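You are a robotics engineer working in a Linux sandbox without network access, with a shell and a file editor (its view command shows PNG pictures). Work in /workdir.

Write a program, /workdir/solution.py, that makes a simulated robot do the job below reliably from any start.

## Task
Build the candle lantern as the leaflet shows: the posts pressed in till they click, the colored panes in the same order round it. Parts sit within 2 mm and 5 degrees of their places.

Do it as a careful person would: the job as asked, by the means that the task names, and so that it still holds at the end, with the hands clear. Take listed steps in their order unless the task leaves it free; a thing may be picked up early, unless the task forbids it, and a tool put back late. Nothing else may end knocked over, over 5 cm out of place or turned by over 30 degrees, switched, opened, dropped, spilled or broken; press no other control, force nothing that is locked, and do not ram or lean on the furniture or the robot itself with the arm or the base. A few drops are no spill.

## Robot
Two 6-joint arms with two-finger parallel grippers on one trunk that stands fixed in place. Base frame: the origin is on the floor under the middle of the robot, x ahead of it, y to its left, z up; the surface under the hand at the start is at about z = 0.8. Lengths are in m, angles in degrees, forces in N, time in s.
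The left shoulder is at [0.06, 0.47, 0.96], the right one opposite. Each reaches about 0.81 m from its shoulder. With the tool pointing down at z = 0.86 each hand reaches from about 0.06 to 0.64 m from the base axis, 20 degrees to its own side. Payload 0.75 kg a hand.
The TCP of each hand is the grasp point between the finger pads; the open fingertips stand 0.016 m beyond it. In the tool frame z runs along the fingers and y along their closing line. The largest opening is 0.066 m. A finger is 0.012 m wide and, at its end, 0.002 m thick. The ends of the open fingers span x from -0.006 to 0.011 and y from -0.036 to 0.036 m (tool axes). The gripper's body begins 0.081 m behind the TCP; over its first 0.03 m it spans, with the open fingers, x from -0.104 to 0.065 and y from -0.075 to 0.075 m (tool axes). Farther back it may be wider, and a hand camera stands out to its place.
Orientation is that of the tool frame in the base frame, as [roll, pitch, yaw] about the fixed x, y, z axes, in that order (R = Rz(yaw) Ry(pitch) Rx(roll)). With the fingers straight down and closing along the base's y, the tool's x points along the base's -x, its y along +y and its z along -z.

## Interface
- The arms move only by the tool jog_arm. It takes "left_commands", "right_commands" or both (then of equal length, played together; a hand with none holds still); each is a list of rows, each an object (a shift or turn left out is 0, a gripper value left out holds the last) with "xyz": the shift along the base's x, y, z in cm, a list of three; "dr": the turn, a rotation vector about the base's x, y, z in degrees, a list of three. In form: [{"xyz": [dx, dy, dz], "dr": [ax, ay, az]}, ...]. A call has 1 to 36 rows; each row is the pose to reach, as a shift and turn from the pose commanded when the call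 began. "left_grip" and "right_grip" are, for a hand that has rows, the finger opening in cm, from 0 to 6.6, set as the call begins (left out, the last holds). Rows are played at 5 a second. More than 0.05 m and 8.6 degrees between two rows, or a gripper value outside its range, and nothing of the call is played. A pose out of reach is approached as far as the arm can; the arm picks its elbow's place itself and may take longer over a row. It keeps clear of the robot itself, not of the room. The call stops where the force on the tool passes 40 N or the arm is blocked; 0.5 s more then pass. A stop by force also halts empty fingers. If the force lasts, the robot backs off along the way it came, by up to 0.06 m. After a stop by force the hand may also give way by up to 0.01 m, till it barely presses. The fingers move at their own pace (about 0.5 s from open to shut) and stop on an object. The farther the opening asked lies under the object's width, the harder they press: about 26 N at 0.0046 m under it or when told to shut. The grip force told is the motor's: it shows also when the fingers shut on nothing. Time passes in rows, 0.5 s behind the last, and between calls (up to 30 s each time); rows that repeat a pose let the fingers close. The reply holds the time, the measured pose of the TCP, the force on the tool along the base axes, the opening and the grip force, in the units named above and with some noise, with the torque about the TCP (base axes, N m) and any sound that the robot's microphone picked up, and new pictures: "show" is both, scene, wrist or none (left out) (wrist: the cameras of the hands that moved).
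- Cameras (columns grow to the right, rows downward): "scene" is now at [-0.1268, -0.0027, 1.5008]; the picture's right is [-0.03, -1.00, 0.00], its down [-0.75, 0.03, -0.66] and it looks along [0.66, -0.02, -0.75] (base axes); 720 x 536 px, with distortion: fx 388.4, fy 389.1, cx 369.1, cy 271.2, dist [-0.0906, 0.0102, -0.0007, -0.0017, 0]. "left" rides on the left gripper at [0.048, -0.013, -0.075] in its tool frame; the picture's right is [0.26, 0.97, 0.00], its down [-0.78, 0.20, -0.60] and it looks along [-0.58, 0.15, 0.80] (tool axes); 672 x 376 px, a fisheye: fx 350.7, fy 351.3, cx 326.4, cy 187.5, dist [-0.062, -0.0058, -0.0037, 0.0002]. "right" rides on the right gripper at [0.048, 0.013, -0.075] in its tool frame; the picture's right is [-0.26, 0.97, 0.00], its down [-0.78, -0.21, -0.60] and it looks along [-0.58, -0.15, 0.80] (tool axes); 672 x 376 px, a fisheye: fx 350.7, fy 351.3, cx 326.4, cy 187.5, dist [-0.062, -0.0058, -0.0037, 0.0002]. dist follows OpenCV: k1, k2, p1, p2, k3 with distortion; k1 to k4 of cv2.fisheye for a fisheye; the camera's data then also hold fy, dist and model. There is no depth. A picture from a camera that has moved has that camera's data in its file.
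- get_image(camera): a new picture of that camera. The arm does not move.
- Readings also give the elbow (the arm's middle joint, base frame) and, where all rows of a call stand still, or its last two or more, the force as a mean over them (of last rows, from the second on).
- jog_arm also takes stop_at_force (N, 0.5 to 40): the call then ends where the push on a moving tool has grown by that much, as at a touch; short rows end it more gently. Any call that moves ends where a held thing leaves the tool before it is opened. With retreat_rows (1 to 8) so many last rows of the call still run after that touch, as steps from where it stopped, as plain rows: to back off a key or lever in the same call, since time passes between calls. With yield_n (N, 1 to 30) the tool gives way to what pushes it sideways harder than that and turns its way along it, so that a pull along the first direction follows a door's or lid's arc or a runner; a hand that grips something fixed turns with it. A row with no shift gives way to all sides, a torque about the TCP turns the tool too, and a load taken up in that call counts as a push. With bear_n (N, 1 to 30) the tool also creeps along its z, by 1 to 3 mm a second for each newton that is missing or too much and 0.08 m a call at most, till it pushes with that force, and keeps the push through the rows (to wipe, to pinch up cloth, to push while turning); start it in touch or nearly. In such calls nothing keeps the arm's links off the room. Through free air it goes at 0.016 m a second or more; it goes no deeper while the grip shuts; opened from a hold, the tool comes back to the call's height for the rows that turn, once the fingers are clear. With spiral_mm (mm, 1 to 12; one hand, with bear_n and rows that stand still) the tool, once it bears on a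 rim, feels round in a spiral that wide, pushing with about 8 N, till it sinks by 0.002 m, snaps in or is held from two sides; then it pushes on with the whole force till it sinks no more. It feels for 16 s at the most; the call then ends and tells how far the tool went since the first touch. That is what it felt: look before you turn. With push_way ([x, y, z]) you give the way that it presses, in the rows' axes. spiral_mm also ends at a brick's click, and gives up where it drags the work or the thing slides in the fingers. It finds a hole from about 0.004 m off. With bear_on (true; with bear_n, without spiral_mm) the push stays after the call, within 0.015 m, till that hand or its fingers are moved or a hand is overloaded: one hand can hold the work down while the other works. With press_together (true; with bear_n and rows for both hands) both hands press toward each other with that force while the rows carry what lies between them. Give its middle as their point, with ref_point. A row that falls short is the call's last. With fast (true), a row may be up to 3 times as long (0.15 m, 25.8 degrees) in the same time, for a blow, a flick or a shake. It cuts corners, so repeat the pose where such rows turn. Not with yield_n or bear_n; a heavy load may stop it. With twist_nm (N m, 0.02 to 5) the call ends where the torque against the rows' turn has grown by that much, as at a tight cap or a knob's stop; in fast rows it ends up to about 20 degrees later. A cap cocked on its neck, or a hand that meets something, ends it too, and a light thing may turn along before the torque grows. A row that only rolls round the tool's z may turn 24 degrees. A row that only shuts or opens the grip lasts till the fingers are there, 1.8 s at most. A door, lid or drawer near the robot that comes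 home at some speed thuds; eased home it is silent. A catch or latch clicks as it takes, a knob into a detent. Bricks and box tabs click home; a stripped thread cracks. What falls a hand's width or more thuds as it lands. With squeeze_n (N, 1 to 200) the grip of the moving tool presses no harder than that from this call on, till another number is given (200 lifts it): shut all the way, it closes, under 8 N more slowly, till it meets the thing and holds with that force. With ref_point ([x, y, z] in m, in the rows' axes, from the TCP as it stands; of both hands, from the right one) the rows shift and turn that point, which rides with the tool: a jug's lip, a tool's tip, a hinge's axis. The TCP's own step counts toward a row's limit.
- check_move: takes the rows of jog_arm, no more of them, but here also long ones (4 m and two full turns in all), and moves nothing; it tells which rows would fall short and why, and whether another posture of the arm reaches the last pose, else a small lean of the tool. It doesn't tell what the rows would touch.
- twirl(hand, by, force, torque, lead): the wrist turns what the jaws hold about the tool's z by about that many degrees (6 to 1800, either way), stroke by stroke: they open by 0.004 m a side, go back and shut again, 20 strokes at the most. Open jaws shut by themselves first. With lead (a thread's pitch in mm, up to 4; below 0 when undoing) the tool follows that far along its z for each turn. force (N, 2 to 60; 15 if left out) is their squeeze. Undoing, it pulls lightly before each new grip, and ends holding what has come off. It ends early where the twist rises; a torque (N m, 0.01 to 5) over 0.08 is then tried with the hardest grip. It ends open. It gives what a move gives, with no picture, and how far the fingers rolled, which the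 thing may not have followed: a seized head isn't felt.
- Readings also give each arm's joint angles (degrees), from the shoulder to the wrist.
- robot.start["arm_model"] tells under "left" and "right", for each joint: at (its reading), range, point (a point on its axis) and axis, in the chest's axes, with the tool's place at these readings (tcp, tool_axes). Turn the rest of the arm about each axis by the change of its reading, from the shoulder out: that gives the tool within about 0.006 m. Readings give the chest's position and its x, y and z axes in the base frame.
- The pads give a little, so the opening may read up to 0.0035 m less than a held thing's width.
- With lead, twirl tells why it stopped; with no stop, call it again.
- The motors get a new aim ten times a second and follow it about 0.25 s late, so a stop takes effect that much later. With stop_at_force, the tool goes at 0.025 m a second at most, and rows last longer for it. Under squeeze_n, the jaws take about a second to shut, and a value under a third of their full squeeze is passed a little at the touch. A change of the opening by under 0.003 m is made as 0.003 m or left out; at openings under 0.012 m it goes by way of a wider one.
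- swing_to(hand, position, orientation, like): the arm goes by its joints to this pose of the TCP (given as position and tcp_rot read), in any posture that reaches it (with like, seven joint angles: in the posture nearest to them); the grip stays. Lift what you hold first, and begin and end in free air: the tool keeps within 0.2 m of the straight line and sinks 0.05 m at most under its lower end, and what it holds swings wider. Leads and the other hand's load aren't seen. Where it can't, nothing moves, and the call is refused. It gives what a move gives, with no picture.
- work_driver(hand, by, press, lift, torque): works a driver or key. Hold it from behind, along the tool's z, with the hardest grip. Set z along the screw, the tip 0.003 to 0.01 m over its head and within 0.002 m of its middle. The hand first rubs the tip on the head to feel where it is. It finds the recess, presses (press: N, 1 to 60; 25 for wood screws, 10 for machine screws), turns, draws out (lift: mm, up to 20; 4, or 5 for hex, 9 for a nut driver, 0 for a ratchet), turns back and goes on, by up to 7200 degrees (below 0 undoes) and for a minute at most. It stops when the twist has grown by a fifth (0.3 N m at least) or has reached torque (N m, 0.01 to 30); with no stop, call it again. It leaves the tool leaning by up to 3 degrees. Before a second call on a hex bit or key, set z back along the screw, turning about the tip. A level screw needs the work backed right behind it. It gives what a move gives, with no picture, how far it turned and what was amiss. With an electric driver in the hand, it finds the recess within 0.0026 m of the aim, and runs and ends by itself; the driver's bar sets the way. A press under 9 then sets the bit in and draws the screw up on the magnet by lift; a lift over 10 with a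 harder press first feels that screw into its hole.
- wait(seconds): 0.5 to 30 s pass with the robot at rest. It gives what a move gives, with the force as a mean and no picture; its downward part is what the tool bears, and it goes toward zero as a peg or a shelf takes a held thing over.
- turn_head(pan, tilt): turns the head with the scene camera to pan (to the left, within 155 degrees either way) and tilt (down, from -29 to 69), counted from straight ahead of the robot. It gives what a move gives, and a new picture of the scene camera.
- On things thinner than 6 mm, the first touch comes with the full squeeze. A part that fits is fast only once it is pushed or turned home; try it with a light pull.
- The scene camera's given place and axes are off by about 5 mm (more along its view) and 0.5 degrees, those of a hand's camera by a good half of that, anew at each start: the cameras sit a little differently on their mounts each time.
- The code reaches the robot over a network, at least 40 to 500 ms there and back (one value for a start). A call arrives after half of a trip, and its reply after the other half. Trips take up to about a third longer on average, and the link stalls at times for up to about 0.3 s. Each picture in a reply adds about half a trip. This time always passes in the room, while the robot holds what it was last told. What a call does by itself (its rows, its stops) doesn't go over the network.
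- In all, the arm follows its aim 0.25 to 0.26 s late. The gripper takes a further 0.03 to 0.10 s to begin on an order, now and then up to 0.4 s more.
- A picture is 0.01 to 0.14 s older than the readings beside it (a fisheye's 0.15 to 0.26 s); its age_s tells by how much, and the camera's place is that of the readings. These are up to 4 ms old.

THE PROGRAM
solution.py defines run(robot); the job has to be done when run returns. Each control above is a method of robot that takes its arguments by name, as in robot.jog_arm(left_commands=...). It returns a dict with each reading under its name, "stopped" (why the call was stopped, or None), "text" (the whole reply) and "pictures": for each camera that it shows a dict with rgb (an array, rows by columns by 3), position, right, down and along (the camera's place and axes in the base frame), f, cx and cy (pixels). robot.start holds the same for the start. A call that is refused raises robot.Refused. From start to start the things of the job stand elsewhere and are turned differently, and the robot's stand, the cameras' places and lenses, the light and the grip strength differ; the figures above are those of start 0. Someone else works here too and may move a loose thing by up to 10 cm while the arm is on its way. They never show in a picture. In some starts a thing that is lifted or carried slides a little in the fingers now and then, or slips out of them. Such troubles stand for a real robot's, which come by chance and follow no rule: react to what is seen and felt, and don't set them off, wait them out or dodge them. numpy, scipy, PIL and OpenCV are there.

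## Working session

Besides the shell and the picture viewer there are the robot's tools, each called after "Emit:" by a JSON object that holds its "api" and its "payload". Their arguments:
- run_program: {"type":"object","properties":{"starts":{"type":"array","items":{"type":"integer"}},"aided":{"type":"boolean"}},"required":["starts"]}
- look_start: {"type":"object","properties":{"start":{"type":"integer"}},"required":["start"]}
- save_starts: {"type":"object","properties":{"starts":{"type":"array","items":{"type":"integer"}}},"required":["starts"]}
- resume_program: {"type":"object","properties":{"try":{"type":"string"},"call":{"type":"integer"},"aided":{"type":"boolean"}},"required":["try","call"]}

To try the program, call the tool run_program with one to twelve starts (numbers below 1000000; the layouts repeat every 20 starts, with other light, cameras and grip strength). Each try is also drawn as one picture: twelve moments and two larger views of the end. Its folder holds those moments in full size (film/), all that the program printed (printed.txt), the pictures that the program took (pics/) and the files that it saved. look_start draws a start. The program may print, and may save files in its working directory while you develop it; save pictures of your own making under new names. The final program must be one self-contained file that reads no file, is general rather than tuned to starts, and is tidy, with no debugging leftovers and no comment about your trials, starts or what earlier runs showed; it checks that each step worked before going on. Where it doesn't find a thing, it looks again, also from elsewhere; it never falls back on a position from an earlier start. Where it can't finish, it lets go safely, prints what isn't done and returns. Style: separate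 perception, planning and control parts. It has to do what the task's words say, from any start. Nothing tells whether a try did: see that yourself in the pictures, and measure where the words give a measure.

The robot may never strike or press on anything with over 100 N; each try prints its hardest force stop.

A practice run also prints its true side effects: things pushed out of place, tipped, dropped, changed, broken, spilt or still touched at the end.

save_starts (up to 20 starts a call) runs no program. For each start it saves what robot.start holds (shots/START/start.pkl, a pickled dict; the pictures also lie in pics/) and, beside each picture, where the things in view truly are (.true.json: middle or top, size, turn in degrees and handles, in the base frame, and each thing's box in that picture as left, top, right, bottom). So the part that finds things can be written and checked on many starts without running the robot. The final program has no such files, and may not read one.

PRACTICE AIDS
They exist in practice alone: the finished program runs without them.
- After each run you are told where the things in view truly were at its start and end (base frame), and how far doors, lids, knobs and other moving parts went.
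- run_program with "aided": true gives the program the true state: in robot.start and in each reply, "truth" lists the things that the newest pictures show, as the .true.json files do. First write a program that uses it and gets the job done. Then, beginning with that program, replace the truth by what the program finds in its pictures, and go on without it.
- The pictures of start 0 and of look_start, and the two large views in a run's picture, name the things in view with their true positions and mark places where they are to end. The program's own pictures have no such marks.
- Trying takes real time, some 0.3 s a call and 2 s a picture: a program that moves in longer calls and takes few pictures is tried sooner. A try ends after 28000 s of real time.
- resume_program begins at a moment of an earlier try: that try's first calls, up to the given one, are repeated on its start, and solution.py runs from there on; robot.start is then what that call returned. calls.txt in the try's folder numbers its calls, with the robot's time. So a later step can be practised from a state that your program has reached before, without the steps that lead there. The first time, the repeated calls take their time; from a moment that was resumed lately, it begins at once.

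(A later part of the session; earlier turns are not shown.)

```bash
cd /workdir && cat src/g_plan.py
```

```text
# ======================================================================================
# Planning: the leaflet's steps, grips, routes, and where the lantern has to stand for them
# ======================================================================================

DOWN = turn(Y * np.pi)


def grip(along, height, tilt, roll=0):
    """The tool in a part's frame, from millimetres and degrees; it leans toward its camera, that is toward -x."""
    return shift(along * MM, 0, height * MM) @ turn(X * roll * DEG) @ turn(-Y * tilt * DEG) @ DOWN @ shift(x=-3 * MM)


@dataclass
class Kind:
    """How a kind of part is handled."""
    shape: Shape
    grips: list                # tool poses in the part's frame, the best first
    symmetry: int              # turns about its z axis that leave it alike
    width: float               # between the pads
    opening: float             # of the fingers on their way to it
    easy_tilt: float           # of the tool, up to which the part and its place stay well in view
    lift: float = 0.0          # that frees it from its rack
    depth: float = 0.0         # from the rim of its place down to its seat
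    foot: float = 0.0          # height of the face that goes in first
    half: float = 0.0          # half the length of that face
    play: float = 0.0          # to each side, in its place
    glide: float = 0.0         # how far it may slide down by itself where the fingers cannot follow
    covers: bool = False       # it hides the lantern from the camera of the hand that holds it
    clicks: bool = False       # it has to be pressed home
    slide_cost: float = 0.0    # of using it as a handle to slide the lantern
    rescues: tuple = ()        # grips that serve only to pick it up when it has fallen over
    postures: tuple = ()       # in which it can rest on a level surface
    graze: float = 0.0         # how deep the margin round the gripper may reach into that surface
    least_gap: float = 1 * MM  # between the gripper and other things

    @property
    def loose(self):
        """The opening that lets it go."""
        return self.width + 12 * MM

    def fallen(self):
        """The kind as it is handled to set it right."""
        return replace(self, grips=self.grips + list(self.rescues), opening=self.loose + 4 * MM, graze=3 * MM)

    def fingers(self):
        """Points on the gripper as it holds the part and as it lets go."""
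        return np.vstack([gripper_cloud(self.width), gripper_cloud(self.loose)])

    def turns(self):
        return np.array([turn(Z * 2 * np.pi * k / self.symmetry) for k in range(self.symmetry)])

    def holds(self):
        """Tool poses in the part's frame, by turn and grip."""
        return self.turns()[:, None] @ np.array(self.grips)

    def awkwardness(self):
        """By grip: a cost for leaning, and for holding higher up than the first grip does."""
        return np.array([(lean_of(pose @ DOWN) / self.easy_tilt) ** 2 + max(0, (pose - self.grips[0])[2, 3]) / (5 * MM)
                         for pose in self.grips])


KINDS = {
    "plinth": Kind(
        PLINTH, [shift(y=side * 41 * MM) @ grip(-tilt / 5, 8 - tilt / 30, tilt)
                 for side in (-1, 1) for tilt in (0, 15, 30)],
        symmetry=4, width=42 * MM, opening=58 * MM, easy_tilt=30 * DEG),
    "candle": Kind(
        CANDLE, [grip(0, 42, 0), grip(0, 42, 7), grip(0, 50, 0), grip(0, 50, 7), grip(0, 40, 15), grip(0, 40, 30),
                 grip(0, 38, 45), grip(-5, 32, 60), grip(-6, 35, 68)],
        symmetry=12, width=37.5 * MM, opening=62 * MM, easy_tilt=30 * DEG,
        lift=15 * MM, depth=11 * MM, play=0.85 * MM, slide_cost=8,
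        rescues=(grip(-4, 26, 90), grip(-4, 26, 110), grip(0, 10, 135), grip(0, 10, -135)),
        postures=(shift(), *turned(CANDLE_LYING, 360, 30))),
    "post": Kind(
        POST, [grip(0, 62, 0), grip(0, 45, 12), grip(0, 38, 24)],
        symmetry=4, width=16 * MM, opening=42 * MM, easy_tilt=9 * DEG,
        lift=25 * MM, depth=10 * MM, foot=-10 * MM, half=4.5 * MM, play=0.35 * MM, clicks=True,
        rescues=(grip(10, 70, -60), grip(10, 85, -75), grip(-10, 40, 90), grip(-10, 40, 110)),
        postures=(*turned(POST_STANDING, 90, 30), *turned(POST_LYING, 360, 30))),
    "pin": Kind(
        POST, [grip(0, 118, 0), grip(0, 118, 12), grip(0, 117, 24)],
        symmetry=4, width=6 * MM, opening=26 * MM, easy_tilt=9 * DEG),
    "pane": Kind(
        PANE, [grip(-20, 86, 0), grip(-15, 86, 15), grip(-15, 87, 25), grip(-20, 88, 35), grip(-28, 86, 43)],
        symmetry=2, width=3 * MM, opening=24 * MM, easy_tilt=28 * DEG,
        lift=25 * MM, depth=100 * MM, half=43 * MM, play=0.7 * MM, glide=20 * MM, slide_cost=4),
    "top": Kind(
        TOP, [grip(-10 if tilt == 0 else 0, 54 if roll == 0 else 52, tilt, roll)
              for tilt in (0, 15, 30, 45) for roll in (0, -20, 20, -35, 35)],
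        symmetry=2, width=14 * MM, opening=44 * MM, easy_tilt=30 * DEG,
        lift=15 * MM, depth=11 * MM, half=30 * MM, play=1.5 * MM, covers=True),
}


def kind_of(name):
    return KINDS[name.split()[-1]]


@dataclass(eq=False)
class Step:
    """A part, the hand that fits it and its seat in the lantern's frame."""
    name: str
    hand: str
    seat: np.ndarray
    any_side: bool = False  # the lantern still looks alike from all four sides

    @property
    def kind(self):
        return kind_of(self.name)


STEPS = [
    Step("candle", "left", shift(z=-11 * MM), any_side=True),
    Step("first post", "left", shift(48 * MM, 48 * MM), any_side=True),
    Step("second post", "left", shift(48 * MM, -48 * MM)),
    Step("third post", "left", shift(-48 * MM, 48 * MM)),
    Step("fourth post", "left", shift(-48 * MM, -48 * MM)),
    Step("pink pane", "right", level(-48 * MM, 0, 0, 90 * DEG), any_side=True),
    Step("blue pane", "right", level(0, 48 * MM, 0, 0)),
    Step("green pane", "right", level(0, -48 * MM, 0, 0)),
    Step("yellow pane", "right", level(48 * MM, 0, 0, 90 * DEG)),
    Step("top", "right", shift(z=100 * MM)),
]


def gripper_cloud(opening):
    """Points on the fingers and, with a margin, on the gripper's body, in the tool's frame."""
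    blade = FINGER_HULLS[0]
    ends = blade.points[np.unique(np.sort(blade.simplices[:, [[0, 1], [1, 2], [2, 0]]].reshape(-1, 2)), axis=0)]
    finger = np.vstack([*np.linspace(ends[:, 0], ends[:, 1], 7), FINGER_HULLS[1].points[::2]]) + Y * opening / 2
    body = np.mgrid[-108:70:16, -79:80:15.8, -109:-76:16].reshape(3, -1).T
    body = body[(body[:, 2] == -77) | (np.abs(body[:, 0] + 20) == 88) | (np.abs(body[:, 1]) > 78)]
    wrist = np.mgrid[-60:61:30, -60:61:30, -220:-120:30].reshape(3, -1).T
    return np.vstack([finger, finger * (1, -1, 1), body * MM, wrist * MM])


def swept(cloud):
    """Points on the gripper, together with those on its way in or out along the fingers."""
    return np.vstack([cloud - Z * back for back in (0, 35 * MM, 70 * MM)])


class Obstacles:
    """Shapes at their poses, the table and, if the bench's frame is given, the clutter on it."""

    def __init__(self, items, bench=None):
        self.items = [(shape, inverse(pose)) for shape, pose in items]
        self.bench = bench

    def add(self, shape, pose):
        self.items.append((shape, inverse(pose)))

    def solid_gap(self, points):
        return min([points[:, 2].min() - TABLE] + [shape.distance(apply(view, points)) for shape, view in self.items])

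    def clutter_gap(self, points):
        return np.inf if self.bench is None else CLUTTER.distance(apply(inverse(self.bench), points))

    def clearance(self, points):
        return min(self.solid_gap(points), self.clutter_gap(points))

    def crowding(self, tool, cloud, least_gap=1 * MM):
        """A cost that grows as the gripper comes near something; infinite where it leaves less than the least gap."""
        points = apply(tool, cloud)
        gap = self.solid_gap(points)
        if gap < least_gap:
            return np.inf
        return max(0.0, 1 - gap / (10 * MM)) ** 2 + max(0.0, 1 - self.clutter_gap(points) / (10 * MM))


def squares_gap(stands, pose, half):
    """The gap between the plinth, at each of the stands, and a rectangle on the table."""
    local = inverse(level(*pose[:3, 3], yaw_of(pose))) @ stands
    centres, axes = local[:, :2, 3], local[:, :2, :2]
    along_rectangle = np.abs(centres) - half - PLINTH_HALF * np.abs(axes).sum(2)
    along_plinth = np.abs(np.einsum("ni,nij->nj", centres, axes)) - PLINTH_HALF - half @ np.abs(axes)
    return np.maximum(along_rectangle.max(1), along_plinth.max(1))


class Planner:
    """Chooses grips, routes and stands from what is believed. It moves nothing."""

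    HEADROOM, ROUTE_GAP, STAND_GAP, SAFE_HEIGHT = 16 * MM, 20 * MM, 8 * MM, 0.945
    SPARE, SLIDE_COST, BEARABLE_COST = 0.45, 2.0, 6.0
    SIGHT, VIEW_DISTANCES = np.array([-0.5, 0, 0.87]), (0.23, 0.27, 0.31, 0.35, 0.4)

    def __init__(self, belief):
        self.belief, self.linkages = belief, belief.linkages
        self.quarter, self.blur = np.eye(4), 0.0

    @property
    def lantern(self):
        return self.belief.pose("plinth") @ self.quarter

    @property
    def bench(self):
        """The frame midway between the mats, if they have been found."""
        return between(*map(self.belief.pose, MATS), 0.5) if MATS[0] in self.belief.bodies else None

    def seated(self):
        return self.belief.children("plinth")

    def lantern_top(self):
        return max(apply(self.belief.pose(name), kind_of(name).shape.cloud())[:, 2].max()
                   for name in ["plinth", *self.seated()])

    def obstacles(self, *without):
        parts = [(body.shape, self.belief.pose(name)) for name, body in self.belief.bodies.items()
                 if name not in without and body.parent not in HANDS]
        return Obstacles(parts, self.bench)

    def traffic(self, hand):
        """The obstacles to a hand, with the other hand and the room that it needs to set down what it holds."""
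        obstacles, other = self.obstacles(), OTHER[hand]
        obstacles.add(GRIPPER_ROOM, self.belief.pose(other))
        for name, drop in itertools.product(self.belief.children(other), (0, 0.06, 0.12)):
            obstacles.add(GRIPPER_ROOM, raised(self.belief.pose(other), -drop))
            obstacles.add(kind_of(name).shape, raised(self.belief.pose(name), -drop))
        return obstacles

    def varied(self, costs):
        """After a failure the costs are blurred, so that the next try goes another way."""
        return costs + self.blur * self.belief.random.random(np.shape(costs))

    # Grips

    def hold_costs(self, hand, kind, pose, heights, obstacles, cloud):
        """By turn and grip: the cost of holding a part from the lower to the upper height over this pose."""
        lower, upper = (raised(pose, height) @ kind.holds() for height in heights)
        costs = np.maximum(self.linkages[hand].strain(lower), self.linkages[hand].strain(upper))
        for index in zip(*np.nonzero(np.isfinite(costs))):
            costs[index] += obstacles.crowding(lower[index], cloud, kind.least_gap)
        return costs

    def pick_costs(self, step, kind=None, pose=None):
        """By turn and grip: the cost of taking a part, by default where it is believed to be."""
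        kind, pose = kind or step.kind, self.belief.pose(step.name) if pose is None else pose
        return kind.awkwardness() + self.hold_costs(step.hand, kind, pose, (kind.graze, kind.lift),
                                                    self.obstacles(step.name), gripper_cloud(kind.opening))

    def as_held(self, step):
        """The part's kind with the one grip that it is held in."""
        return replace(step.kind, grips=[self.belief.relative(step.hand, step.name)], least_gap=-5 * MM)

    def held_badly(self, step):
        """Whether a part sits in the hand at an angle that none of its grips has."""
        held = self.belief.relative(step.hand, step.name)
        return min(gap_between(hold, held)[1] for hold in step.kind.holds().reshape(-1, 4, 4)) > 12 * DEG

    def cheapest(self, kind, costs):
        """The hold with the least cost, or None if none is possible."""
        best = np.unravel_index(self.varied(costs).argmin(), costs.shape)
        return kind.holds()[best] if np.isfinite(costs[best]) else None

    def choose_hold(self, step):
        """The tool's pose in the part's frame that serves best to take it and to fit it, or None."""
        kind = step.kind
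        fits = self.hold_costs(step.hand, kind, self.lantern @ step.seat, (kind.glide, kind.depth + self.HEADROOM),
                               self.obstacles(step.name), kind.fingers())
        return self.cheapest(kind, self.pick_costs(step) + fits.min(0))

    def choose_push(self, step):
        """The tool's pose in a post's frame at which the fingertips stand on it, round its pin."""
        kind = KINDS["pin"]
        costs = kind.awkwardness() + self.hold_costs(step.hand, kind, self.belief.pose(step.name), (0, 0),
                                                     self.obstacles(step.name), kind.fingers())
        return self.cheapest(kind, costs)

    def choose_seat(self, step):
        """Among the turns of the seat that are alike: the best for the part as it is held, or None."""
        kind = self.as_held(step)
        costs = self.hold_costs(step.hand, kind, self.lantern @ step.seat, (kind.glide, kind.depth + self.HEADROOM / 2),
                                self.obstacles(), kind.fingers())[:, 0]
        return self.quarter @ step.seat @ kind.turns()[costs.argmin()] if np.isfinite(costs.min()) else None

    def rests(self, step):
        """Free poses on the front of the posts' mat for a fallen part, each with the cost of taking it from there."""
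        kind, obstacles, rests = step.kind.fallen(), self.obstacles(step.name, *MATS), []
        for y, posture in itertools.product((-0.09, 0, 0.09), kind.postures):
            rest = self.belief.pose(MATS[0]) @ shift(-0.04, y) @ posture
            if obstacles.solid_gap(apply(raised(rest, 20 * MM), kind.shape.cloud())) > 25 * MM:
                rests.append((rest, self.pick_costs(step, kind, rest).min()))
        return rests

    def rest_costs(self, step, kind, rests):
        """By rest, turn and grip: the cost of leaving a part there."""
        obstacles, cloud = self.obstacles(step.name), swept(kind.fingers())
        return np.array([onward + self.hold_costs(step.hand, kind, rest, (kind.graze, kind.lift), obstacles, cloud)
                         for rest, onward in rests]).reshape(len(rests), kind.symmetry, len(kind.grips))

    def choose_rescue(self, step, rests):
        """The hold by which a fallen part is best taken to one of the rests, or None."""
        kind = step.kind.fallen()
        picks = self.hold_costs(step.hand, kind, self.belief.pose(step.name), (kind.graze, kind.lift),
                                self.obstacles(step.name), swept(gripper_cloud(kind.opening)))
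        return self.cheapest(kind, picks + self.rest_costs(step, kind, rests).min((0, 1), initial=np.inf))

    def choose_rest(self, step, rests):
        """The pose in which a fallen part, as it is held, is best set down."""
        kind = replace(step.kind, grips=self.as_held(step).grips, graze=6 * MM)
        costs = self.varied(self.rest_costs(step, kind, rests)[..., 0])
        rest, turning = np.unravel_index(costs.argmin(), costs.shape)
        return rests[rest][0] @ kind.turns()[turning] if np.isfinite(costs.min()) else None

    def release_height(self, kind, tool):
        """How far over this pose the fingers have to stay."""
        obstacles, cloud, highest = self.obstacles(), kind.fingers(), 1.4 * kind.glide
        return next((height for height in np.arange(0, highest, 2 * MM)
                     if obstacles.solid_gap(apply(raised(tool, height), cloud)) > 2 * MM), highest)

    def dip_offsets(self, step, seat, pattern):
        """A search pattern, given outward from the shoulder and across in units of the play, in the seat's frame."""
        outward = unit(apply(inverse(self.belief.pose("plinth") @ seat), self.linkages[step.hand].shoulder)[:2] * -1)
        offsets = step.kind.play * pattern @ np.array([outward, outward[::-1] * (-1, 1)])
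        return offsets[np.linalg.norm(offsets, axis=1) < 2 * MM]

    def as_gripped(self, hand, name, hold):
        """A part's pose in the tool's frame once the pads have squared and centred it."""
        step = step_of(self.belief.relative(name, hand) @ hold)
        return nudge(step * (1, 0, 1, 0, 1, 0)) @ inverse(hold)

    def neighbours(self, name):
        """The loose parts nearest to a part; they help to tell it from its like."""
        place = self.belief.pose(name)[:3, 3]
        gaps = {other: np.linalg.norm(self.belief.pose(other)[:3, 3] - place)
                for other in self.belief.children(None) if other not in (name, *MATS)}
        return [other for other in sorted(gaps, key=gaps.get)[:2] if gaps[other] < 0.12]

    # Routes

    def within_reach(self, hand, tool, pivot):
        """The pose, leaned toward the shoulder about the pivot as far as elbow and wrist require."""
        axis = unit(np.cross(pivot - self.linkages[hand].shoulder, Z))
        leaned = np.array([shift(*pivot) @ turn(axis * angle) @ shift(*-pivot) @ tool
                           for angle in np.arange(0, 80, 2) * DEG])
        joints = self.linkages[hand].solve(leaned)
        return leaned[np.argmax((joints[:, 2] > Linkage.LOW[2] + 2 * DEG) & (joints[:, 4] < Linkage.HIGH[4] - 2 * DEG))]

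    def load(self, hand, opening):
        """Points on the gripper and on what it holds, in the tool's frame."""
        held = [apply(self.belief.relative(name, hand), body.shape.cloud())
                for name, body in self.belief.bodies.items() if body.parent == hand]
        return np.vstack([gripper_cloud(opening), *held])

    def route(self, hand, goal, opening):
        """Tool poses that lead up, across and down to the goal, no higher than it takes, and the gap they leave."""
        linkage, cloud, obstacles = self.linkages[hand], self.load(hand, opening), self.traffic(hand)

        def climb(tool, height):
            points = apply(tool, cloud)
            lowest = points[points[:, 2].argmin()]
            rises = np.linspace(0, max(0, height - lowest[2]), 2 + int(max(0, height - lowest[2]) / (25 * MM)))
            return [self.within_reach(hand, raised(tool, rise), lowest + Z * rise) for rise in rises]

        routes = []
        for height in np.arange(0.8, 1.03, 0.03):
            up, down = climb(self.belief.pose(hand), height), climb(goal, height)
            first, last = linkage.solve(up[-1]), linkage.solve(down[-1])
            count = 2 + int(np.max(np.abs(last - first) / (np.array([3, 3, 5, 6, 6, 6.5]) * DEG)))
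            across = [linkage.tool(joints) for joints in np.linspace(first, last, count)]
            gap = min(obstacles.clearance(apply(tool, cloud)) for tool in across)
            routes.append((up[1:] + across + down[::-1], gap))
            if gap > self.ROUTE_GAP:
                break
        return max(routes, key=lambda route: route[1])

    def viewpoints(self, hand, target):
        """Tool poses, the best first, from which the hand's camera sees the target between the open fingers.

        They keep over the tallest part, wherever that may stand. Beside a working hand, those across its view are best.
        """
        linkage, eye, other = self.linkages[hand], self.belief.mounts[hand][:3, 3], OTHER[hand]
        heading, obstacles = np.arctan2(*(target - linkage.shoulder)[1::-1]), self.traffic(hand)
        cloud, views = gripper_cloud(66 * MM), []
        for yaw, tilt, distance in itertools.product(range(-80, 81, 20), range(0, 51, 10), self.VIEW_DISTANCES):
            rotation = turn(Z * (heading + yaw * DEG)) @ turn(-Y * tilt * DEG) @ DOWN
            tool = posed(rotation, target - apply(rotation, eye * (1, 0, 1) + distance * self.SIGHT))
            cost = linkage.strain(tool) + 10 * distance + (yaw / 60) ** 2
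            if self.belief.children(other):
                cost += ((tilt - 25) / 15) ** 2 + 1.5 * (tool[:3, 1] @ self.belief.pose(other)[:3, 1]) ** 2
            else:
                cost += (tilt / 30) ** 2
            points = apply(tool, cloud)
            if (np.isfinite(cost) and points[:, 2].min() > self.SAFE_HEIGHT
                    and obstacles.clearance(points) > self.ROUTE_GAP):
                views.append((self.varied(cost), tool))
        return (tool for _, tool in sorted(views, key=lambda view: view[0]))

    # Stands

    def stand_costs(self, steps, stands, spare):
        """By step and stand of the lantern: the cost of the best way to do the step."""
        costs = []
        for step in steps:
            kind, linkage = step.kind, self.linkages[step.hand]
            earlier = Obstacles([(PLINTH, self.lantern)] + [(other.kind.shape, self.lantern @ other.seat)
                                                            for other in STEPS[:STEPS.index(step)]])
            if self.belief.children(step.hand) == [step.name]:
                kind, picks = self.as_held(step), 0
            else:
                picks = self.pick_costs(step).min(0) if step.name in self.belief.bodies else kind.awkwardness()
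            cloud, holds = kind.fingers(), raised(step.seat, kind.glide) @ kind.holds()
            fixed = picks + np.array([[earlier.crowding(self.lantern @ hold, cloud) for hold in row] for row in holds])
            tools = stands[:, None] @ holds[np.isfinite(fixed)]
            strain = np.maximum(linkage.strain(tools, spare),
                                linkage.strain(raised(tools, kind.depth + self.HEADROOM - kind.glide), spare))
            costs.append(np.min(strain + fixed[np.isfinite(fixed)], axis=1, initial=np.inf))
        return np.array(costs)

    @staticmethod
    def merits(costs):
        """For each stand: the worth of the steps that it serves in a row, less their costs."""
        served = np.cumprod(np.isfinite(costs), axis=0).astype(bool)
        worth = np.r_[100, np.full(len(costs) - 1, 8)][:, None]
        return np.where(served, np.maximum(worth - costs, 0), 0).sum(0)

    def stand_gaps(self, stands):
        """How far the lantern would be from the loose things and from the ends of the known table."""
        local = inverse(self.bench) @ stands
        depth, extent = local[:, 0, 3], PLINTH_HALF * np.abs(local[:, 0, :2]).sum(1)
        gaps = [depth - extent + 115 * MM, 125 * MM - depth - extent]
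        for name in set(self.belief.children(None)) - {"plinth"}:
            pose = self.belief.pose(name)
            flat = level(*pose[:3, 3], yaw_of(pose))
            points = apply(inverse(flat) @ pose, self.belief.bodies[name].shape.cloud())[:, :2]
            gaps.append(squares_gap(stands, flat @ shift(*(points.min(0) + points.max(0)) / 2), np.ptp(points, 0) / 2))
        return np.min(gaps, axis=0)

    def free_stands(self, yaws):
        """Stands between the mats, a centimetre apart."""
        places = apply(self.bench, np.mgrid[-0.06:0.061:0.01, -0.1:0.101:0.01, 0:1].reshape(3, -1).T)
        stands = np.array([level(x, y, PLINTH_TOP, yaw) for yaw in yaws for x, y, _ in places])
        return stands[self.stand_gaps(stands) > self.STAND_GAP]

    def choose_quarter(self, steps):
        """While the lantern is alike from all sides, names its sides as suits the coming steps best."""
        if steps[0].any_side:
            quarters = KINDS["plinth"].turns()
            costs = self.stand_costs(steps, self.belief.pose("plinth") @ quarters, 0.1)
            self.quarter = quarters[self.merits(costs).argmax()]

    def better_stand(self, steps):
        """Where the lantern should be slid for the coming steps, or None if it may stay."""
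        self.choose_quarter(steps)
        now = self.lantern
        costs = self.stand_costs(steps, now[None], 0.1)
        if costs[0, 0] < self.BEARABLE_COST and not steps[0].any_side:
            return None
        stands = self.free_stands(yaw_of(now) + np.arange(0, 360, 7.5) * DEG)
        period = (90 if steps[0].any_side else 360) * DEG
        turns = wrap(np.arctan2(stands[:, 1, 0], stands[:, 0, 0]) - yaw_of(now), period)
        distances = np.linalg.norm(stands[:, :2, 3] - now[:2, 3], axis=1)
        effort = self.SLIDE_COST + np.abs(turns) / (90 * DEG) + distances / 0.1
        for spare in (self.SPARE, self.SPARE / 2):
            gains = self.merits(self.stand_costs(steps, stands, spare)) - effort - self.merits(costs)
            if gains.max(initial=0) > 0:
                return level(*stands[gains.argmax(), :3, 3], yaw_of(now) + turns[gains.argmax()])
        return None

    def slide_path(self, goal, turning):
        """Stands on the way to the goal; where a turning corner needs room, the way gives it."""
        now = self.lantern
        count = 2 + int(max(abs(turning) / (6 * DEG), np.linalg.norm(goal[:2, 3] - now[:2, 3]) / 0.012))
        steps = np.array([shift(x, y) for x, y in np.mgrid[-0.04:0.041:0.004, -0.06:0.061:0.004].reshape(2, -1).T])
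        path = [now]
        for share in np.linspace(0, 1, count)[1:]:
            stands = steps @ level(*(now + share * (goal - now))[:3, 3], yaw_of(now) + share * turning)
            lack = np.maximum(0, self.STAND_GAP - self.stand_gaps(stands))
            path.append(stands[np.argmin(np.linalg.norm(steps[:, :2, 3], axis=1) + 5 * lack)])

    def strokes(self, hand, name, path):
        """Cost, hold, stands and tool poses of each way to slide the lantern by a part along some of a path."""
        kind = kind_of(name)
        holds, awkwardness = kind.holds().reshape(-1, 4, 4), np.tile(kind.awkwardness(), kind.symmetry)
        tools = (path @ inverse(self.lantern) @ self.belief.pose(name))[:, None] @ holds
        strain = self.linkages[hand].strain(tools, 0.15)
        for index, count in enumerate(np.cumprod(np.isfinite(strain), axis=0).sum(0)):
            if count > 1:
                shortfall = 12 * (1 - count / len(path)) + 4 * (count < len(path))
                cost = strain[:count, index].max() + awkwardness[index] + kind.slide_cost + shortfall
                yield cost, holds[index], path[:count], tools[:count, index]

    def choose_stroke(self, goal, favourite):
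        """Hand, handle, hold and stands of the stroke that slides the lantern farthest toward the goal."""
        seated, free = self.seated(), [hand for hand in HANDS if not self.belief.children(hand)]
        turning = wrap(yaw_of(goal) - yaw_of(self.lantern))
        paths = [self.slide_path(goal, turning)]
        if abs(turning) > 150 * DEG:
            paths.append(self.slide_path(goal, turning - np.sign(turning) * 2 * np.pi))
        strokes = [(cost + 2 * (hand != favourite), hand, name, *stroke)
                   for path, hand, name in itertools.product(paths, free, seated or ["plinth"])
                   for cost, *stroke in self.strokes(hand, name, path)]
        loose = self.obstacles("plinth", *seated)
        for _, hand, name, hold, stands, tools in sorted(strokes, key=lambda stroke: stroke[0]):
            cloud = gripper_cloud(kind_of(name).opening)
            if (np.isfinite(self.obstacles(name).crowding(tools[0], cloud))
                    and all(np.isfinite(loose.crowding(tool, cloud)) for tool in tools)):
                return hand, name, hold, stands
        return None
```

```bash
cd /workdir && cat src/m_arm.py
```

```text
# ======================================================================================
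# Control: soft, sticky joints are brought to the poses that the belief asks for
# ======================================================================================

def read_pose(reply, hand):
    rotation = Rotation.from_euler("xyz", reply[f"{hand}_tcp_rot"], degrees=True).as_matrix()
    return posed(rotation, reply[f"{hand}_position"])


class Mishap(Exception):
    """Something went wrong that another try may put right."""


class Rig:
    """The link to the robot: every reply updates the readings that the belief builds on."""

    def __init__(self, robot):
        self.robot, self.reply, self.sounds = robot, robot.start, []
        self.belief = Belief({hand: inverse(read_pose(robot.start, hand)) @ Picture(robot.start["pictures"][hand]).pose
                              for hand in HANDS})
        self.take(robot.start)
        self.arms = {hand: Arm(self, hand) for hand in HANDS}

    def take(self, reply):
        if reply.get("heard"):
            self.sounds.append(str(reply["heard"]))
        for hand in HANDS:
            if f"{hand}_position" in reply:
                self.reply, self.belief.newly_read = reply, True
                self.belief.joints[hand] = self.belief.linkages[hand].solve(read_pose(reply, hand))
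                self.belief.openings[hand] = reply[f"{hand}_width"]
        return reply

    def call(self, control, **arguments):
        try:
            return self.take(getattr(self.robot, control)(**arguments))
        except self.robot.Refused as refusal:
            raise Mishap(f"the robot refused a call ({refusal})") from None

    def picture(self, camera):
        return Picture(self.call("get_image", camera=camera)["pictures"][camera])

    def head_picture(self, pan, tilt):
        return Picture(self.call("turn_head", pan=pan, tilt=tilt)["pictures"]["scene"])

    def heard(self, sound):
        return any(sound in text for text in self.sounds)


class Arm:
    """One arm. A joint stops short of its command by its friction band and sags under gravity."""

    BAND = np.array([0.24, 0.70, 0.47, 0.18, 0.15, 0.35]) * DEG
    SAG = np.array([0.11, 0.11, 0.11, 0.9, 0.7, 0.9]) * DEG
    GIVE = np.array([0.22, 0.22, 0.26, 1.2, 1.0, 1.2]) * DEG
    MASSES = ((1.3, 1, (0.03, 0, 0.15)), (1.0, 2, (0, 0, 0.17)), (1.1, 5, (0, 0, 0.09)))
    ROW_SHIFT, ROW_TURN, ROWS = 0.036, 7 * DEG, 36

    def __init__(self, rig, hand):
        self.rig, self.hand, self.belief = rig, hand, rig.belief
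        self.linkage = rig.belief.linkages[hand]
        self.aim, self.adrift = read_pose(rig.reply, hand), False

    @property
    def joints(self):
        return self.belief.joints[self.hand]

    @property
    def command(self):
        return self.linkage.solve(self.aim)

    @property
    def tool(self):
        return self.belief.pose(self.hand)

    @property
    def opening(self):
        return self.belief.openings[self.hand]

    @property
    def force(self):
        return np.array(self.rig.reply[f"{self.hand}_contact_force"])

    def joints_for(self, pose):
        """The readings at which the tool is truly at this pose."""
        play = nudge(self.belief.mean[self.belief.blocks[self.hand, "play"]])
        return self.linkage.solve(pose @ inverse(play)) - self.belief.offsets(self.hand)

    def resting(self, joints):
        """The command that holds these joint angles in the middle of the friction bands."""
        frames, torque = self.linkage.frames(joints), np.zeros(6)
        for mass, link, centre in self.MASSES:
            torque[:link + 1] -= 9.8 * mass * self.linkage.jacobian(joints, apply(frames[link], centre))[2, :link + 1]
        return joints - self.SAG * torque

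    def play(self, commands, grip=None, may_stop=False, **options):
        """Plays joint commands as rows and keeps track of the commanded pose."""
        poses = []
        for command in commands:
            pose, last = self.linkage.tool(command), poses[-1] if poses else self.aim
            distance, angle = gap_between(last, pose)
            count = int(max(distance / 0.048, angle / (8.3 * DEG))) + 1
            poses += [between(last, pose, (k + 1) / count) for k in range(count)]
        if grip is not None:
            options[f"{self.hand}_grip"] = float(np.clip(grip * 100, 0, 6.6))
        for first in range(0, len(poses), self.ROWS):
            part = poses[first:first + self.ROWS]
            rows = [{"xyz": (100 * (pose - self.aim)[:3, 3]).tolist(),
                     "dr": (step_of(pose @ inverse(self.aim))[3:] / DEG).tolist()} for pose in part]
            reply = self.rig.call("jog_arm", **{f"{self.hand}_commands": rows}, **options)
            self.aim = part[-1]
            trouble = reply["stopped"] or next((key for key in reply if "out of reach" in key), None)
            if trouble:
                self.aim, self.adrift = read_pose(reply, self.hand), True
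                note('STOPPED', reply["text"])
                if may_stop:
                    break
                raise Mishap(f"the {self.hand} arm was stopped: {trouble}")
        return reply

    def follow(self, route, dwell=2, **options):
        """Leads the joints along a route of readings, each command ahead by the friction band."""
        route = np.array([self.joints, *route])
        lead, commands = np.zeros(6), []
        for before, joints in zip(route, route[1:]):
            lead = np.clip(lead + 8 * (joints - before), -self.BAND, self.BAND)
            commands.append(self.resting(joints) + lead)
        return self.play(commands + commands[-1:] * dwell + [self.resting(route[-1])], **options)

    def move(self, *poses, stride=ROW_SHIFT, **options):
        """Moves the tool along straight lines through the poses."""
        stops, route = [self.tool, *poses], []
        for start, end in zip(stops, poses):
            distance, angle = gap_between(start, end)
            count = int(max(distance / stride, angle / self.ROW_TURN)) + 1
            route += [self.joints_for(between(start, end, (k + 1) / count)) for k in range(count)]
        return self.follow(route, **options)

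    def relax(self):
        """Stops pushing, and stays."""
        return self.follow([self.joints], dwell=0)

    def press(self, point, force):
        """Commands a straight downward push at a point on the tool."""
        torque = -force * self.linkage.jacobian(self.joints, point)[2]
        end = self.resting(self.joints) + self.GIVE * torque + self.BAND * np.tanh(torque)
        return self.play([*np.linspace(self.command, end, 5)[1:], end, end], may_stop=True)

    def grip(self, opening, **options):
        return self.play([self.command] * 4, grip=opening, **options)

    def anchor(self):
        """Makes the arm's command exactly known, which after a stop it is not, by a swing to where it stands."""
        pose = self.linkage.tool(self.resting(self.joints))
        self.rig.call("swing_to", hand=self.hand, position=pose[:3, 3].tolist(),
                      orientation=Rotation.from_matrix(pose[:3, :3]).as_euler("xyz", degrees=True).tolist())
        self.aim, self.adrift = pose, False

    def look(self, *names):
        """Takes a picture with the hand's camera and tells, by name, how well the parts are seen in it."""
        return self.belief.observe(self.hand, self.rig.picture(self.hand), names)


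class Descent:
    """Brings a point on the tool down on a spot to within a fraction of a millimetre.

    Shoulder, elbow and wrist pitch always arrive sliding the same way, so their lag repeats and is learnt.
    The other joints stick while those move; they are stepped, or for the pan crept, till they are right.
    """

    LIFTING = np.array([0, 1, 1, 0, 1, 0], bool)
    RUN_UP = np.array([0, 0.6, 1, 0, 1, 0]) * DEG
    LEAST_STEP = {3: 0.7 * DEG, 5: 0.25 * DEG}
    BREAKAWAY, PAN_LAG, PAN_GAIN = 0.48 * DEG, 0.25 * DEG, 7
    WEIGHTS = np.array([1, 1, 1, 0.05, 0.05, 0.05])

    def __init__(self, arm):
        self.arm, self.trim, self.landings = arm, np.zeros(6), 0
        self.goal = self.way = self.senses = self.height = None

    def rates(self, point, twist, free):
        """Changes of the free joints that best give a shift of the point and a turn."""
        rates = np.zeros(6)
        slopes = self.arm.linkage.jacobian(self.arm.joints, point)[:, free]
        rates[free] = np.linalg.lstsq(slopes * self.WEIGHTS[:, None], twist * self.WEIGHTS, rcond=None)[0]
        return rates

    def aim(self, tool, point):
        """Finds the readings that put the point where this tool pose has it; joints nearly right stay."""
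        joints = self.arm.joints
        self.way = self.rates(point, -np.eye(6)[2], self.LIFTING)
        if self.senses is None:
            self.senses = self.LIFTING * np.where(self.way * 10 * MM < -0.15 * DEG, -1, 1)
        miss = self.arm.joints_for(tool) - joints
        twist = self.arm.linkage.jacobian(joints, point) @ miss
        free = np.ones(6, bool)
        for joint, least in self.LEAST_STEP.items():
            free[joint] = abs(miss[joint]) > least
            miss = self.rates(point, twist, free)
        self.goal = joints + miss

    def stuck_miss(self, point, half):
        """How far the joints that stick keep the point, and the ends of an edge through it, from the goal."""
        twist = self.arm.linkage.jacobian(self.arm.joints, point) @ (~self.LIFTING * (self.goal - self.arm.joints))
        return np.linalg.norm(twist[:2]) + half * abs(twist[5])

    def commands(self, heights, sense=1, run_up=0.0, steady=False):
        """Commands for these heights over the spot, on the way down (sense 1) or up (sense -1)."""
        pan, roll = (self.goal - self.arm.joints)[[0, 5]]
        lead = sense * self.senses * self.arm.BAND
        lead[0] = np.clip((self.PAN_GAIN - 1) * pan, -self.PAN_LAG, self.PAN_LAG)
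        lead[5] = np.sign(roll) * max(0, self.BREAKAWAY - abs(roll))
        if steady:
            lead[0] = np.clip(lead[0] + pan, -self.PAN_LAG, self.PAN_LAG) - pan
        extra = self.senses * np.maximum(0, self.RUN_UP - self.senses * self.way * 10 * MM)
        return [self.arm.resting(self.goal - height * self.way - share * extra) + lead + self.trim
                for height, share in zip(heights, np.broadcast_to(run_up, len(heights)))]

    def hover(self, height):
        """Backs off and comes down to this height over the spot."""
        shares, self.height = np.array([2 / 3, 1 / 3, 0, 0]), height
        up, down = self.commands([height + 10 * MM] * 2, -1, 1.0), self.commands(height + 10 * MM * shares, 1, shares)
        self.arm.play(up + down)

    def learn(self):
        """Takes the lag of the lifting joints from a hover."""
        self.landings += 1
        self.trim += self.LIFTING * (self.goal - self.height * self.way - self.arm.joints) / (self.landings + 0.4)

    def sink(self, distance):
        """Goes on down from the last height."""
        heights = self.height - distance * np.array([0.2, 0.4, 0.6, 0.8, 1, 1])
        self.height = heights[-1]
        self.arm.play(self.commands(heights, steady=True))
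```

```bash
cd /workdir && sed -n 1,290p src/p_job.py
```

```text
# ======================================================================================
# The job: each step is done, checked, and tried again where it went wrong
# ======================================================================================

class Builder:
    """Does the leaflet's steps with the rig, as the planner advises, and checks each of them."""

    PARKS = {"left": posed(DOWN, (0.3, 0.6, 1.08)), "right": posed(DOWN, (0.3, -0.6, 1.08))}
    GAZES = ((0, 50), (14, 42), (-14, 58))
    HEAD_ERROR, RACK_ERROR = spread(9, 0, 0, 0), spread(5, 0, 0, 0)
    IN_HAND = np.array([1 * MM, 0.5 * MM, 1 * MM, 1.5 * DEG, 2 * DEG, 1.5 * DEG])
    DIPS = np.array([(0, 0), (0, 0), (-1, 0), (0, 0), (0, 1), (0, -1), (1, 0), (-1, 1), (-1, -1),
                     (-2, 0), (-2, 2), (-2, -2), (-3, 0), (0, 2), (0, -2), (2, 0)])
    TRIES = 5

    def __init__(self, robot):
        self.rig = Rig(robot)
        self.belief, self.arms = self.rig.belief, self.rig.arms
        self.planner = Planner(self.belief)
        self.steps, self.doubts = list(STEPS), []
        self.surveys, self.guesses, self.oriented, self.origins = [], {}, set(), {}

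    # Getting about

    def make_room(self, hand):
        """Parks the other hand, unless that is at work."""
        if not self.belief.children(OTHER[hand]):
            self.park(OTHER[hand])

    def travel(self, hand, goal, opening=None):
        """Goes to a tool pose over whatever is in the way."""
        self.make_room(hand)
        arm = self.arms[hand]
        opening = None if self.belief.children(hand) else opening
        arm.move(*self.planner.route(hand, goal, max(arm.opening, opening or 0))[0], grip=opening)

    def park(self, hand):
        arm = self.arms[hand]
        if gap_between(arm.tool, self.PARKS[hand])[0] > 0.06:
            arm.move(*self.planner.route(hand, self.PARKS[hand], arm.opening)[0])

    def let_go(self, hand, kind):
        """Opens the fingers and draws them back along their length."""
        arm = self.arms[hand]
        arm.grip(kind.loose)
        for back, opening in ((35 * MM, None), (40 * MM, 60 * MM)):
            drawn_back = self.planner.within_reach(hand, arm.tool @ shift(z=-back), arm.tool[:3, 3])
            arm.move(drawn_back, stride=14 * MM, grip=opening)
        if arm.adrift:
            arm.anchor()

    # Finding things

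    def locate(self, survey):
        """By name, the guesses of a survey at the mats, the lantern and the loose parts."""
        if not survey.mats:
            return {}
        bodies = self.belief.bodies
        found = {name: [Guess(mat, Survey.MAT_ERROR)] for name, mat in zip(MATS, survey.mats)}
        fixed = [(name, bodies[name].shape, bodies[name].pose) for name in self.planner.seated()]
        found["plinth"] = survey.find_lantern(fixed, yaw_of(self.belief.pose("plinth")) if "plinth" in bodies else 0.0)
        for step in reversed(self.steps):
            if not self.holds(step):
                sought = bool(self.surveys) and step is self.steps[0]
                found[step.name] = survey.find(step.name, step.kind.shape, thorough=sought)
        found = {name: guesses for name, guesses in found.items() if guesses}
        posts = [name for name in reversed(found) if name.endswith("post") and not found[name][0].rough]
        found.update(zip(posts, sorted((found[name] for name in posts), key=lambda guesses: guesses[0].pose[1, 3])))
        return found

    def survey(self):
        """Starts afresh with all that stands on the table, as the head's camera sees it."""
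        step, sights = self.steps[0], []
        for pan, tilt in self.GAZES:
            survey = Survey(self.rig.head_picture(pan, tilt), *self.surveys[:1])
            found = self.locate(survey)
            note('survey', {name: [fmt(guess.pose) for guess in guesses] for name, guesses in found.items()})
            if "plinth" in found:
                sights.append((step.name in found, survey, found))
                if step.name in found or self.holds(step):
                    break
        if not sights:
            raise Mishap("the plinth cannot be found")
        _, survey, self.guesses = max(sights, key=lambda sight: sight[0])
        self.surveys.append(survey)
        for name in self.belief.children(None):
            del self.belief.bodies[name]
        for name, guesses in self.guesses.items():
            self.belief.place(name, MAT if name in MATS else kind_of(name).shape, *guesses[0])
        self.belief.doubt_together(self.guesses, self.HEAD_ERROR)
        for kind in Survey.RACKS:
            self.belief.doubt_together([name for name in self.guesses if name.endswith(kind)], self.RACK_ERROR)
        self.oriented.clear()

    def suppose(self, name, guess):
        """Believes a guess of the survey, put right by as much as the mats have been since."""
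        error = np.mean([self.belief.pose(mat) - self.belief.bodies[mat].pose for mat in MATS], axis=0)[:3, 3]
        deviations = np.hypot(guess.deviations, self.RACK_ERROR)
        self.belief.place(name, kind_of(name).shape, shift(*error) @ guess.pose, deviations)

    def stations(self, hand, target):
        """Takes a free hand's camera to one side of the target after another."""
        self.make_room(hand)
        tried = []
        for tool in self.planner.viewpoints(hand, target):
            if (len(tried) < 4 and all(gap_between(tool, other)[1] > 35 * DEG for other in tried)
                    and self.planner.route(hand, tool, 66 * MM)[1] > 10 * MM):
                tried.append(tool)
                self.travel(hand, tool, 66 * MM)
                note('view', hand, 'cam', (self.belief.pose((hand, 'mount'))[:3, 3] - target).round(3), 'tilt %.0f' % (lean_of(tool @ DOWN) / DEG))
                yield self.arms[hand]

    def glances(self, hand, target, *names):
        """Sightings of the named parts from one side after another."""
        return (arm.look(*names) for arm in self.stations(hand, target))

    def inspect(self, hand, name, views=1, company=(), target=None):
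        """Looks at a part till it has been seen so many times."""
        for seen in self.glances(hand, self.belief.middle(name) if target is None else target, name, *company):
            views -= bool(seen[name])
            if views == 0:
                return
        raise Mishap(f"the {name} is not where it was")

    def verify(self, step):
        """Tells whether a loose part is clearly seen from two sides, in any posture, about where it is believed."""
        belief, name, clear, sure = self.belief, step.name, 0, False
        for count, arm in enumerate(self.stations(step.hand, belief.middle(name))):
            picture = self.rig.picture(arm.hand)
            postures = [self.surveys[-1].resting(belief.middle(name), posture) for posture in step.kind.postures]
            if belief.recognise(arm.hand, picture, name, postures):
                note('recognised', fmt(belief.pose(name)))
                clear, sure = 0, False
            if belief.observe(arm.hand, picture, [name, *self.planner.neighbours(name)])[name].clear:
                clear += 1
                sure |= belief.tell_ends(arm.hand, picture, name) or lean_of(belief.pose(name)) < 60 * DEG
            if clear >= 2 and sure:
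                note('inspected', clear, fmt(self.belief.pose(step.name)))
                return True
            if (clear, count) == (0, 2):
                break
        return False

    def seek(self, step):
        """Goes through the survey's guesses at a part till one holds."""
        for guess in self.guesses.get(step.name, ()):
            if step.name not in self.belief.bodies:
                self.suppose(step.name, guess)
            if not guess.rough or self.verify(step):
                return
            del self.belief.bodies[step.name]
        raise Mishap(f"the {step.name} cannot be found")

    def orient(self, hand):
        """Ties a hand's sense of place to the lantern and the mats."""
        if hand not in self.oriented:
            self.inspect(hand, "plinth", 2, MATS)
            self.oriented.add(hand)

    # Taking hold

    def reach_for(self, hand, name, hold, company, opening):
        """Puts the open fingers round a part, guided by the hand's camera, which follows the first of the company."""
        arm = self.arms[hand]

        def tool(back, aside=0.0):
            pose = self.belief.pose(name) @ hold
            return self.planner.within_reach(hand, pose @ shift(aside, 0, -back), pose[:3, 3])

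        self.travel(hand, tool(85 * MM, 15 * MM), max(opening, 50 * MM))
        if not arm.look(*company)[company[0]]:
            raise Mishap(f"the {name} is not where it was")
        arm.move(tool(45 * MM), grip=opening)
        if arm.look(*company)[company[0]].missing:
            raise Mishap(f"the {name} has been moved")
        arm.move(tool(0), stride=12 * MM)
        note('reach', name, fmt(inverse(hold) @ self.belief.relative(hand, name)))
        if gap_between(arm.tool, tool(0))[0] > 15 * MM:
            arm.move(tool(45 * MM), stride=12 * MM)
            raise Mishap(f"something is in the way to the {name}")

    def take(self, step, kind, hold):
        """Grips a part, lifts it free and checks that it has come along."""
        arm, name = self.arms[step.hand], step.name
        note('hold', name, fmt(hold @ DOWN), 'tilt %.0f' % (lean_of(hold @ DOWN) / DEG))
        self.reach_for(step.hand, name, hold, [name] + self.planner.neighbours(name), kind.opening)
        arm.grip(0)
        status(arm, 'gripped')
        self.origins[name] = self.belief.pose(name)
        self.rig.sounds.clear()
        gripped = arm.tool @ self.planner.as_gripped(step.hand, name, hold)
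        self.belief.place(name, kind.shape, gripped, self.IN_HAND, step.hand)
        arm.move(raised(arm.tool, kind.lift), stride=6 * MM)
        self.check_held(step)
        note('held', fmt(hold @ self.belief.relative(name, step.hand)))

    def holds(self, step):
        return step.name in self.belief.children(step.hand)

    def feels_held(self, step):
        return step.kind.width / 3 < self.arms[step.hand].opening < step.kind.width + 6 * MM

    def check_held(self, step, *others, seen_already=False):
        """Makes sure that the part is between the fingers, and finds how it sits there."""
        arm, name = self.arms[step.hand], step.name
        if not self.feels_held(step):
            raise Mishap(f"the {name} is not in the hand")
        if arm.look(name, *others)[name].missing and not seen_already:
            self.belief.doubt(name, 2.5 * Belief.GRIP_SLACK)
            if not arm.look(name, *others)[name]:
                raise Mishap(f"the {name} is not seen in the hand")

    def set_down(self, step, rest):
        """Puts the held part down in this pose and lets go."""
        arm = self.arms[step.hand]

        def tool(height):
            return raised(rest, height) @ self.belief.relative(step.hand, step.name)

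        self.travel(step.hand, tool(step.kind.lift))
        self.check_held(step, *MATS)
        arm.move(tool(-2 * MM), stride=3 * MM, may_stop=True, stop_at_force=15)
        status(arm, 'set down'); note(fmt(inverse(rest) @ self.belief.pose(step.name)))
        self.belief.place(step.name, step.kind.shape, rest, spread(4, 1, 1, 4))
        self.let_go(step.hand, step.kind)

    def set_right(self, step):
        """Sets a part that lies or is held badly down so that it can be taken better."""
        rests = self.planner.rests(step)
        if not self.holds(step):
            hold = self.planner.choose_rescue(step, rests)
            if hold is None:
                raise Mishap(f"the {step.name} is out of reach")
            self.take(step, step.kind.fallen(), hold)
        rest = self.planner.choose_rest(step, rests)
        note('rest', None if rest is None else fmt(rest))
        self.set_down(step, self.origins[step.name] if rest is None else rest)
        if not self.verify(step):
            raise Mishap(f"the {step.name} has not stayed as it was set down")

    # Fitting

    def tool_for(self, step, seat, height, offset=(0, 0)):
        """The tool's pose with the held part this far over its seat."""
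        return self.belief.pose("plinth") @ seat @ shift(*offset, height) @ self.belief.relative(step.hand, step.name)

    def foot(self, step):
        return apply(self.belief.pose(step.name), Z * step.kind.foot)

    def foot_ends(self, step, seat):
        """Where the ends of the part's foot are, from their places on the rim."""
        ends = np.array([(-step.kind.half, 0, step.kind.foot), (step.kind.half, 0, step.kind.foot)])
        return apply(inverse(seat) @ self.belief.relative(step.name, "plinth"), ends) - ends - Z * step.kind.depth

    def check_both(self, step):
        """Looks at the lantern and the held part, from the side and from the hand that holds it."""
        side = self.arms[OTHER[step.hand]].look("plinth", step.name)
        if side["plinth"].missing:
            raise Mishap("the lantern has been moved")
        others = [] if step.kind.covers else ["plinth"]
        self.check_held(step, *others, seen_already=bool(side[step.name]))

    def carry(self, step, seat):
        """Brings the held part to just over its seat, and the other hand's camera to where it sees both."""
        kind, hand = step.kind, step.hand
        rim = apply(self.belief.pose("plinth") @ seat, Z * (kind.foot + kind.depth))

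        def over(height):
            return self.planner.within_reach(hand, self.tool_for(step, seat, kind.depth + height), rim + Z * height)

        self.travel(hand, over(max(22 * MM, self.planner.lantern_top() + Planner.ROUTE_GAP - rim[2])))
        self.inspect(OTHER[hand], "plinth", company=[step.name], target=np.r_[rim[:2], PLINTH_TOP + 60 * MM])
        self.arms[hand].move(over(18 * MM))
        self.check_both(step)

    def line_up(self, step, seat, descent, offset):
        """Hovers over the rim till the joints that stick are right, and tells whether they are."""
        kind = step.kind
        for _ in range(6):
            descent.aim(self.tool_for(step, seat, kind.depth, offset), self.foot(step))
            descent.hover((9 * MM, 4 * MM, 3 * MM)[min(descent.landings, 2)])
            self.check_both(step)
            descent.learn()
            descent.aim(self.tool_for(step, seat, kind.depth, offset), self.foot(step))
            miss = descent.stuck_miss(self.foot(step), kind.half)
            note('  hover', (self.foot_ends(step, seat) / MM).round(2).tolist(), 'side %.2f' % (miss / MM), 'dq', ((descent.goal - descent.height * descent.way - descent.arm.joints) / DEG).round(2))
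            if descent.landings > 2 and np.abs(self.foot_ends(step, seat)[:, :2]).max() > 8 * MM:
                raise Mishap(f"the {step.name} cannot be brought over its place")
```

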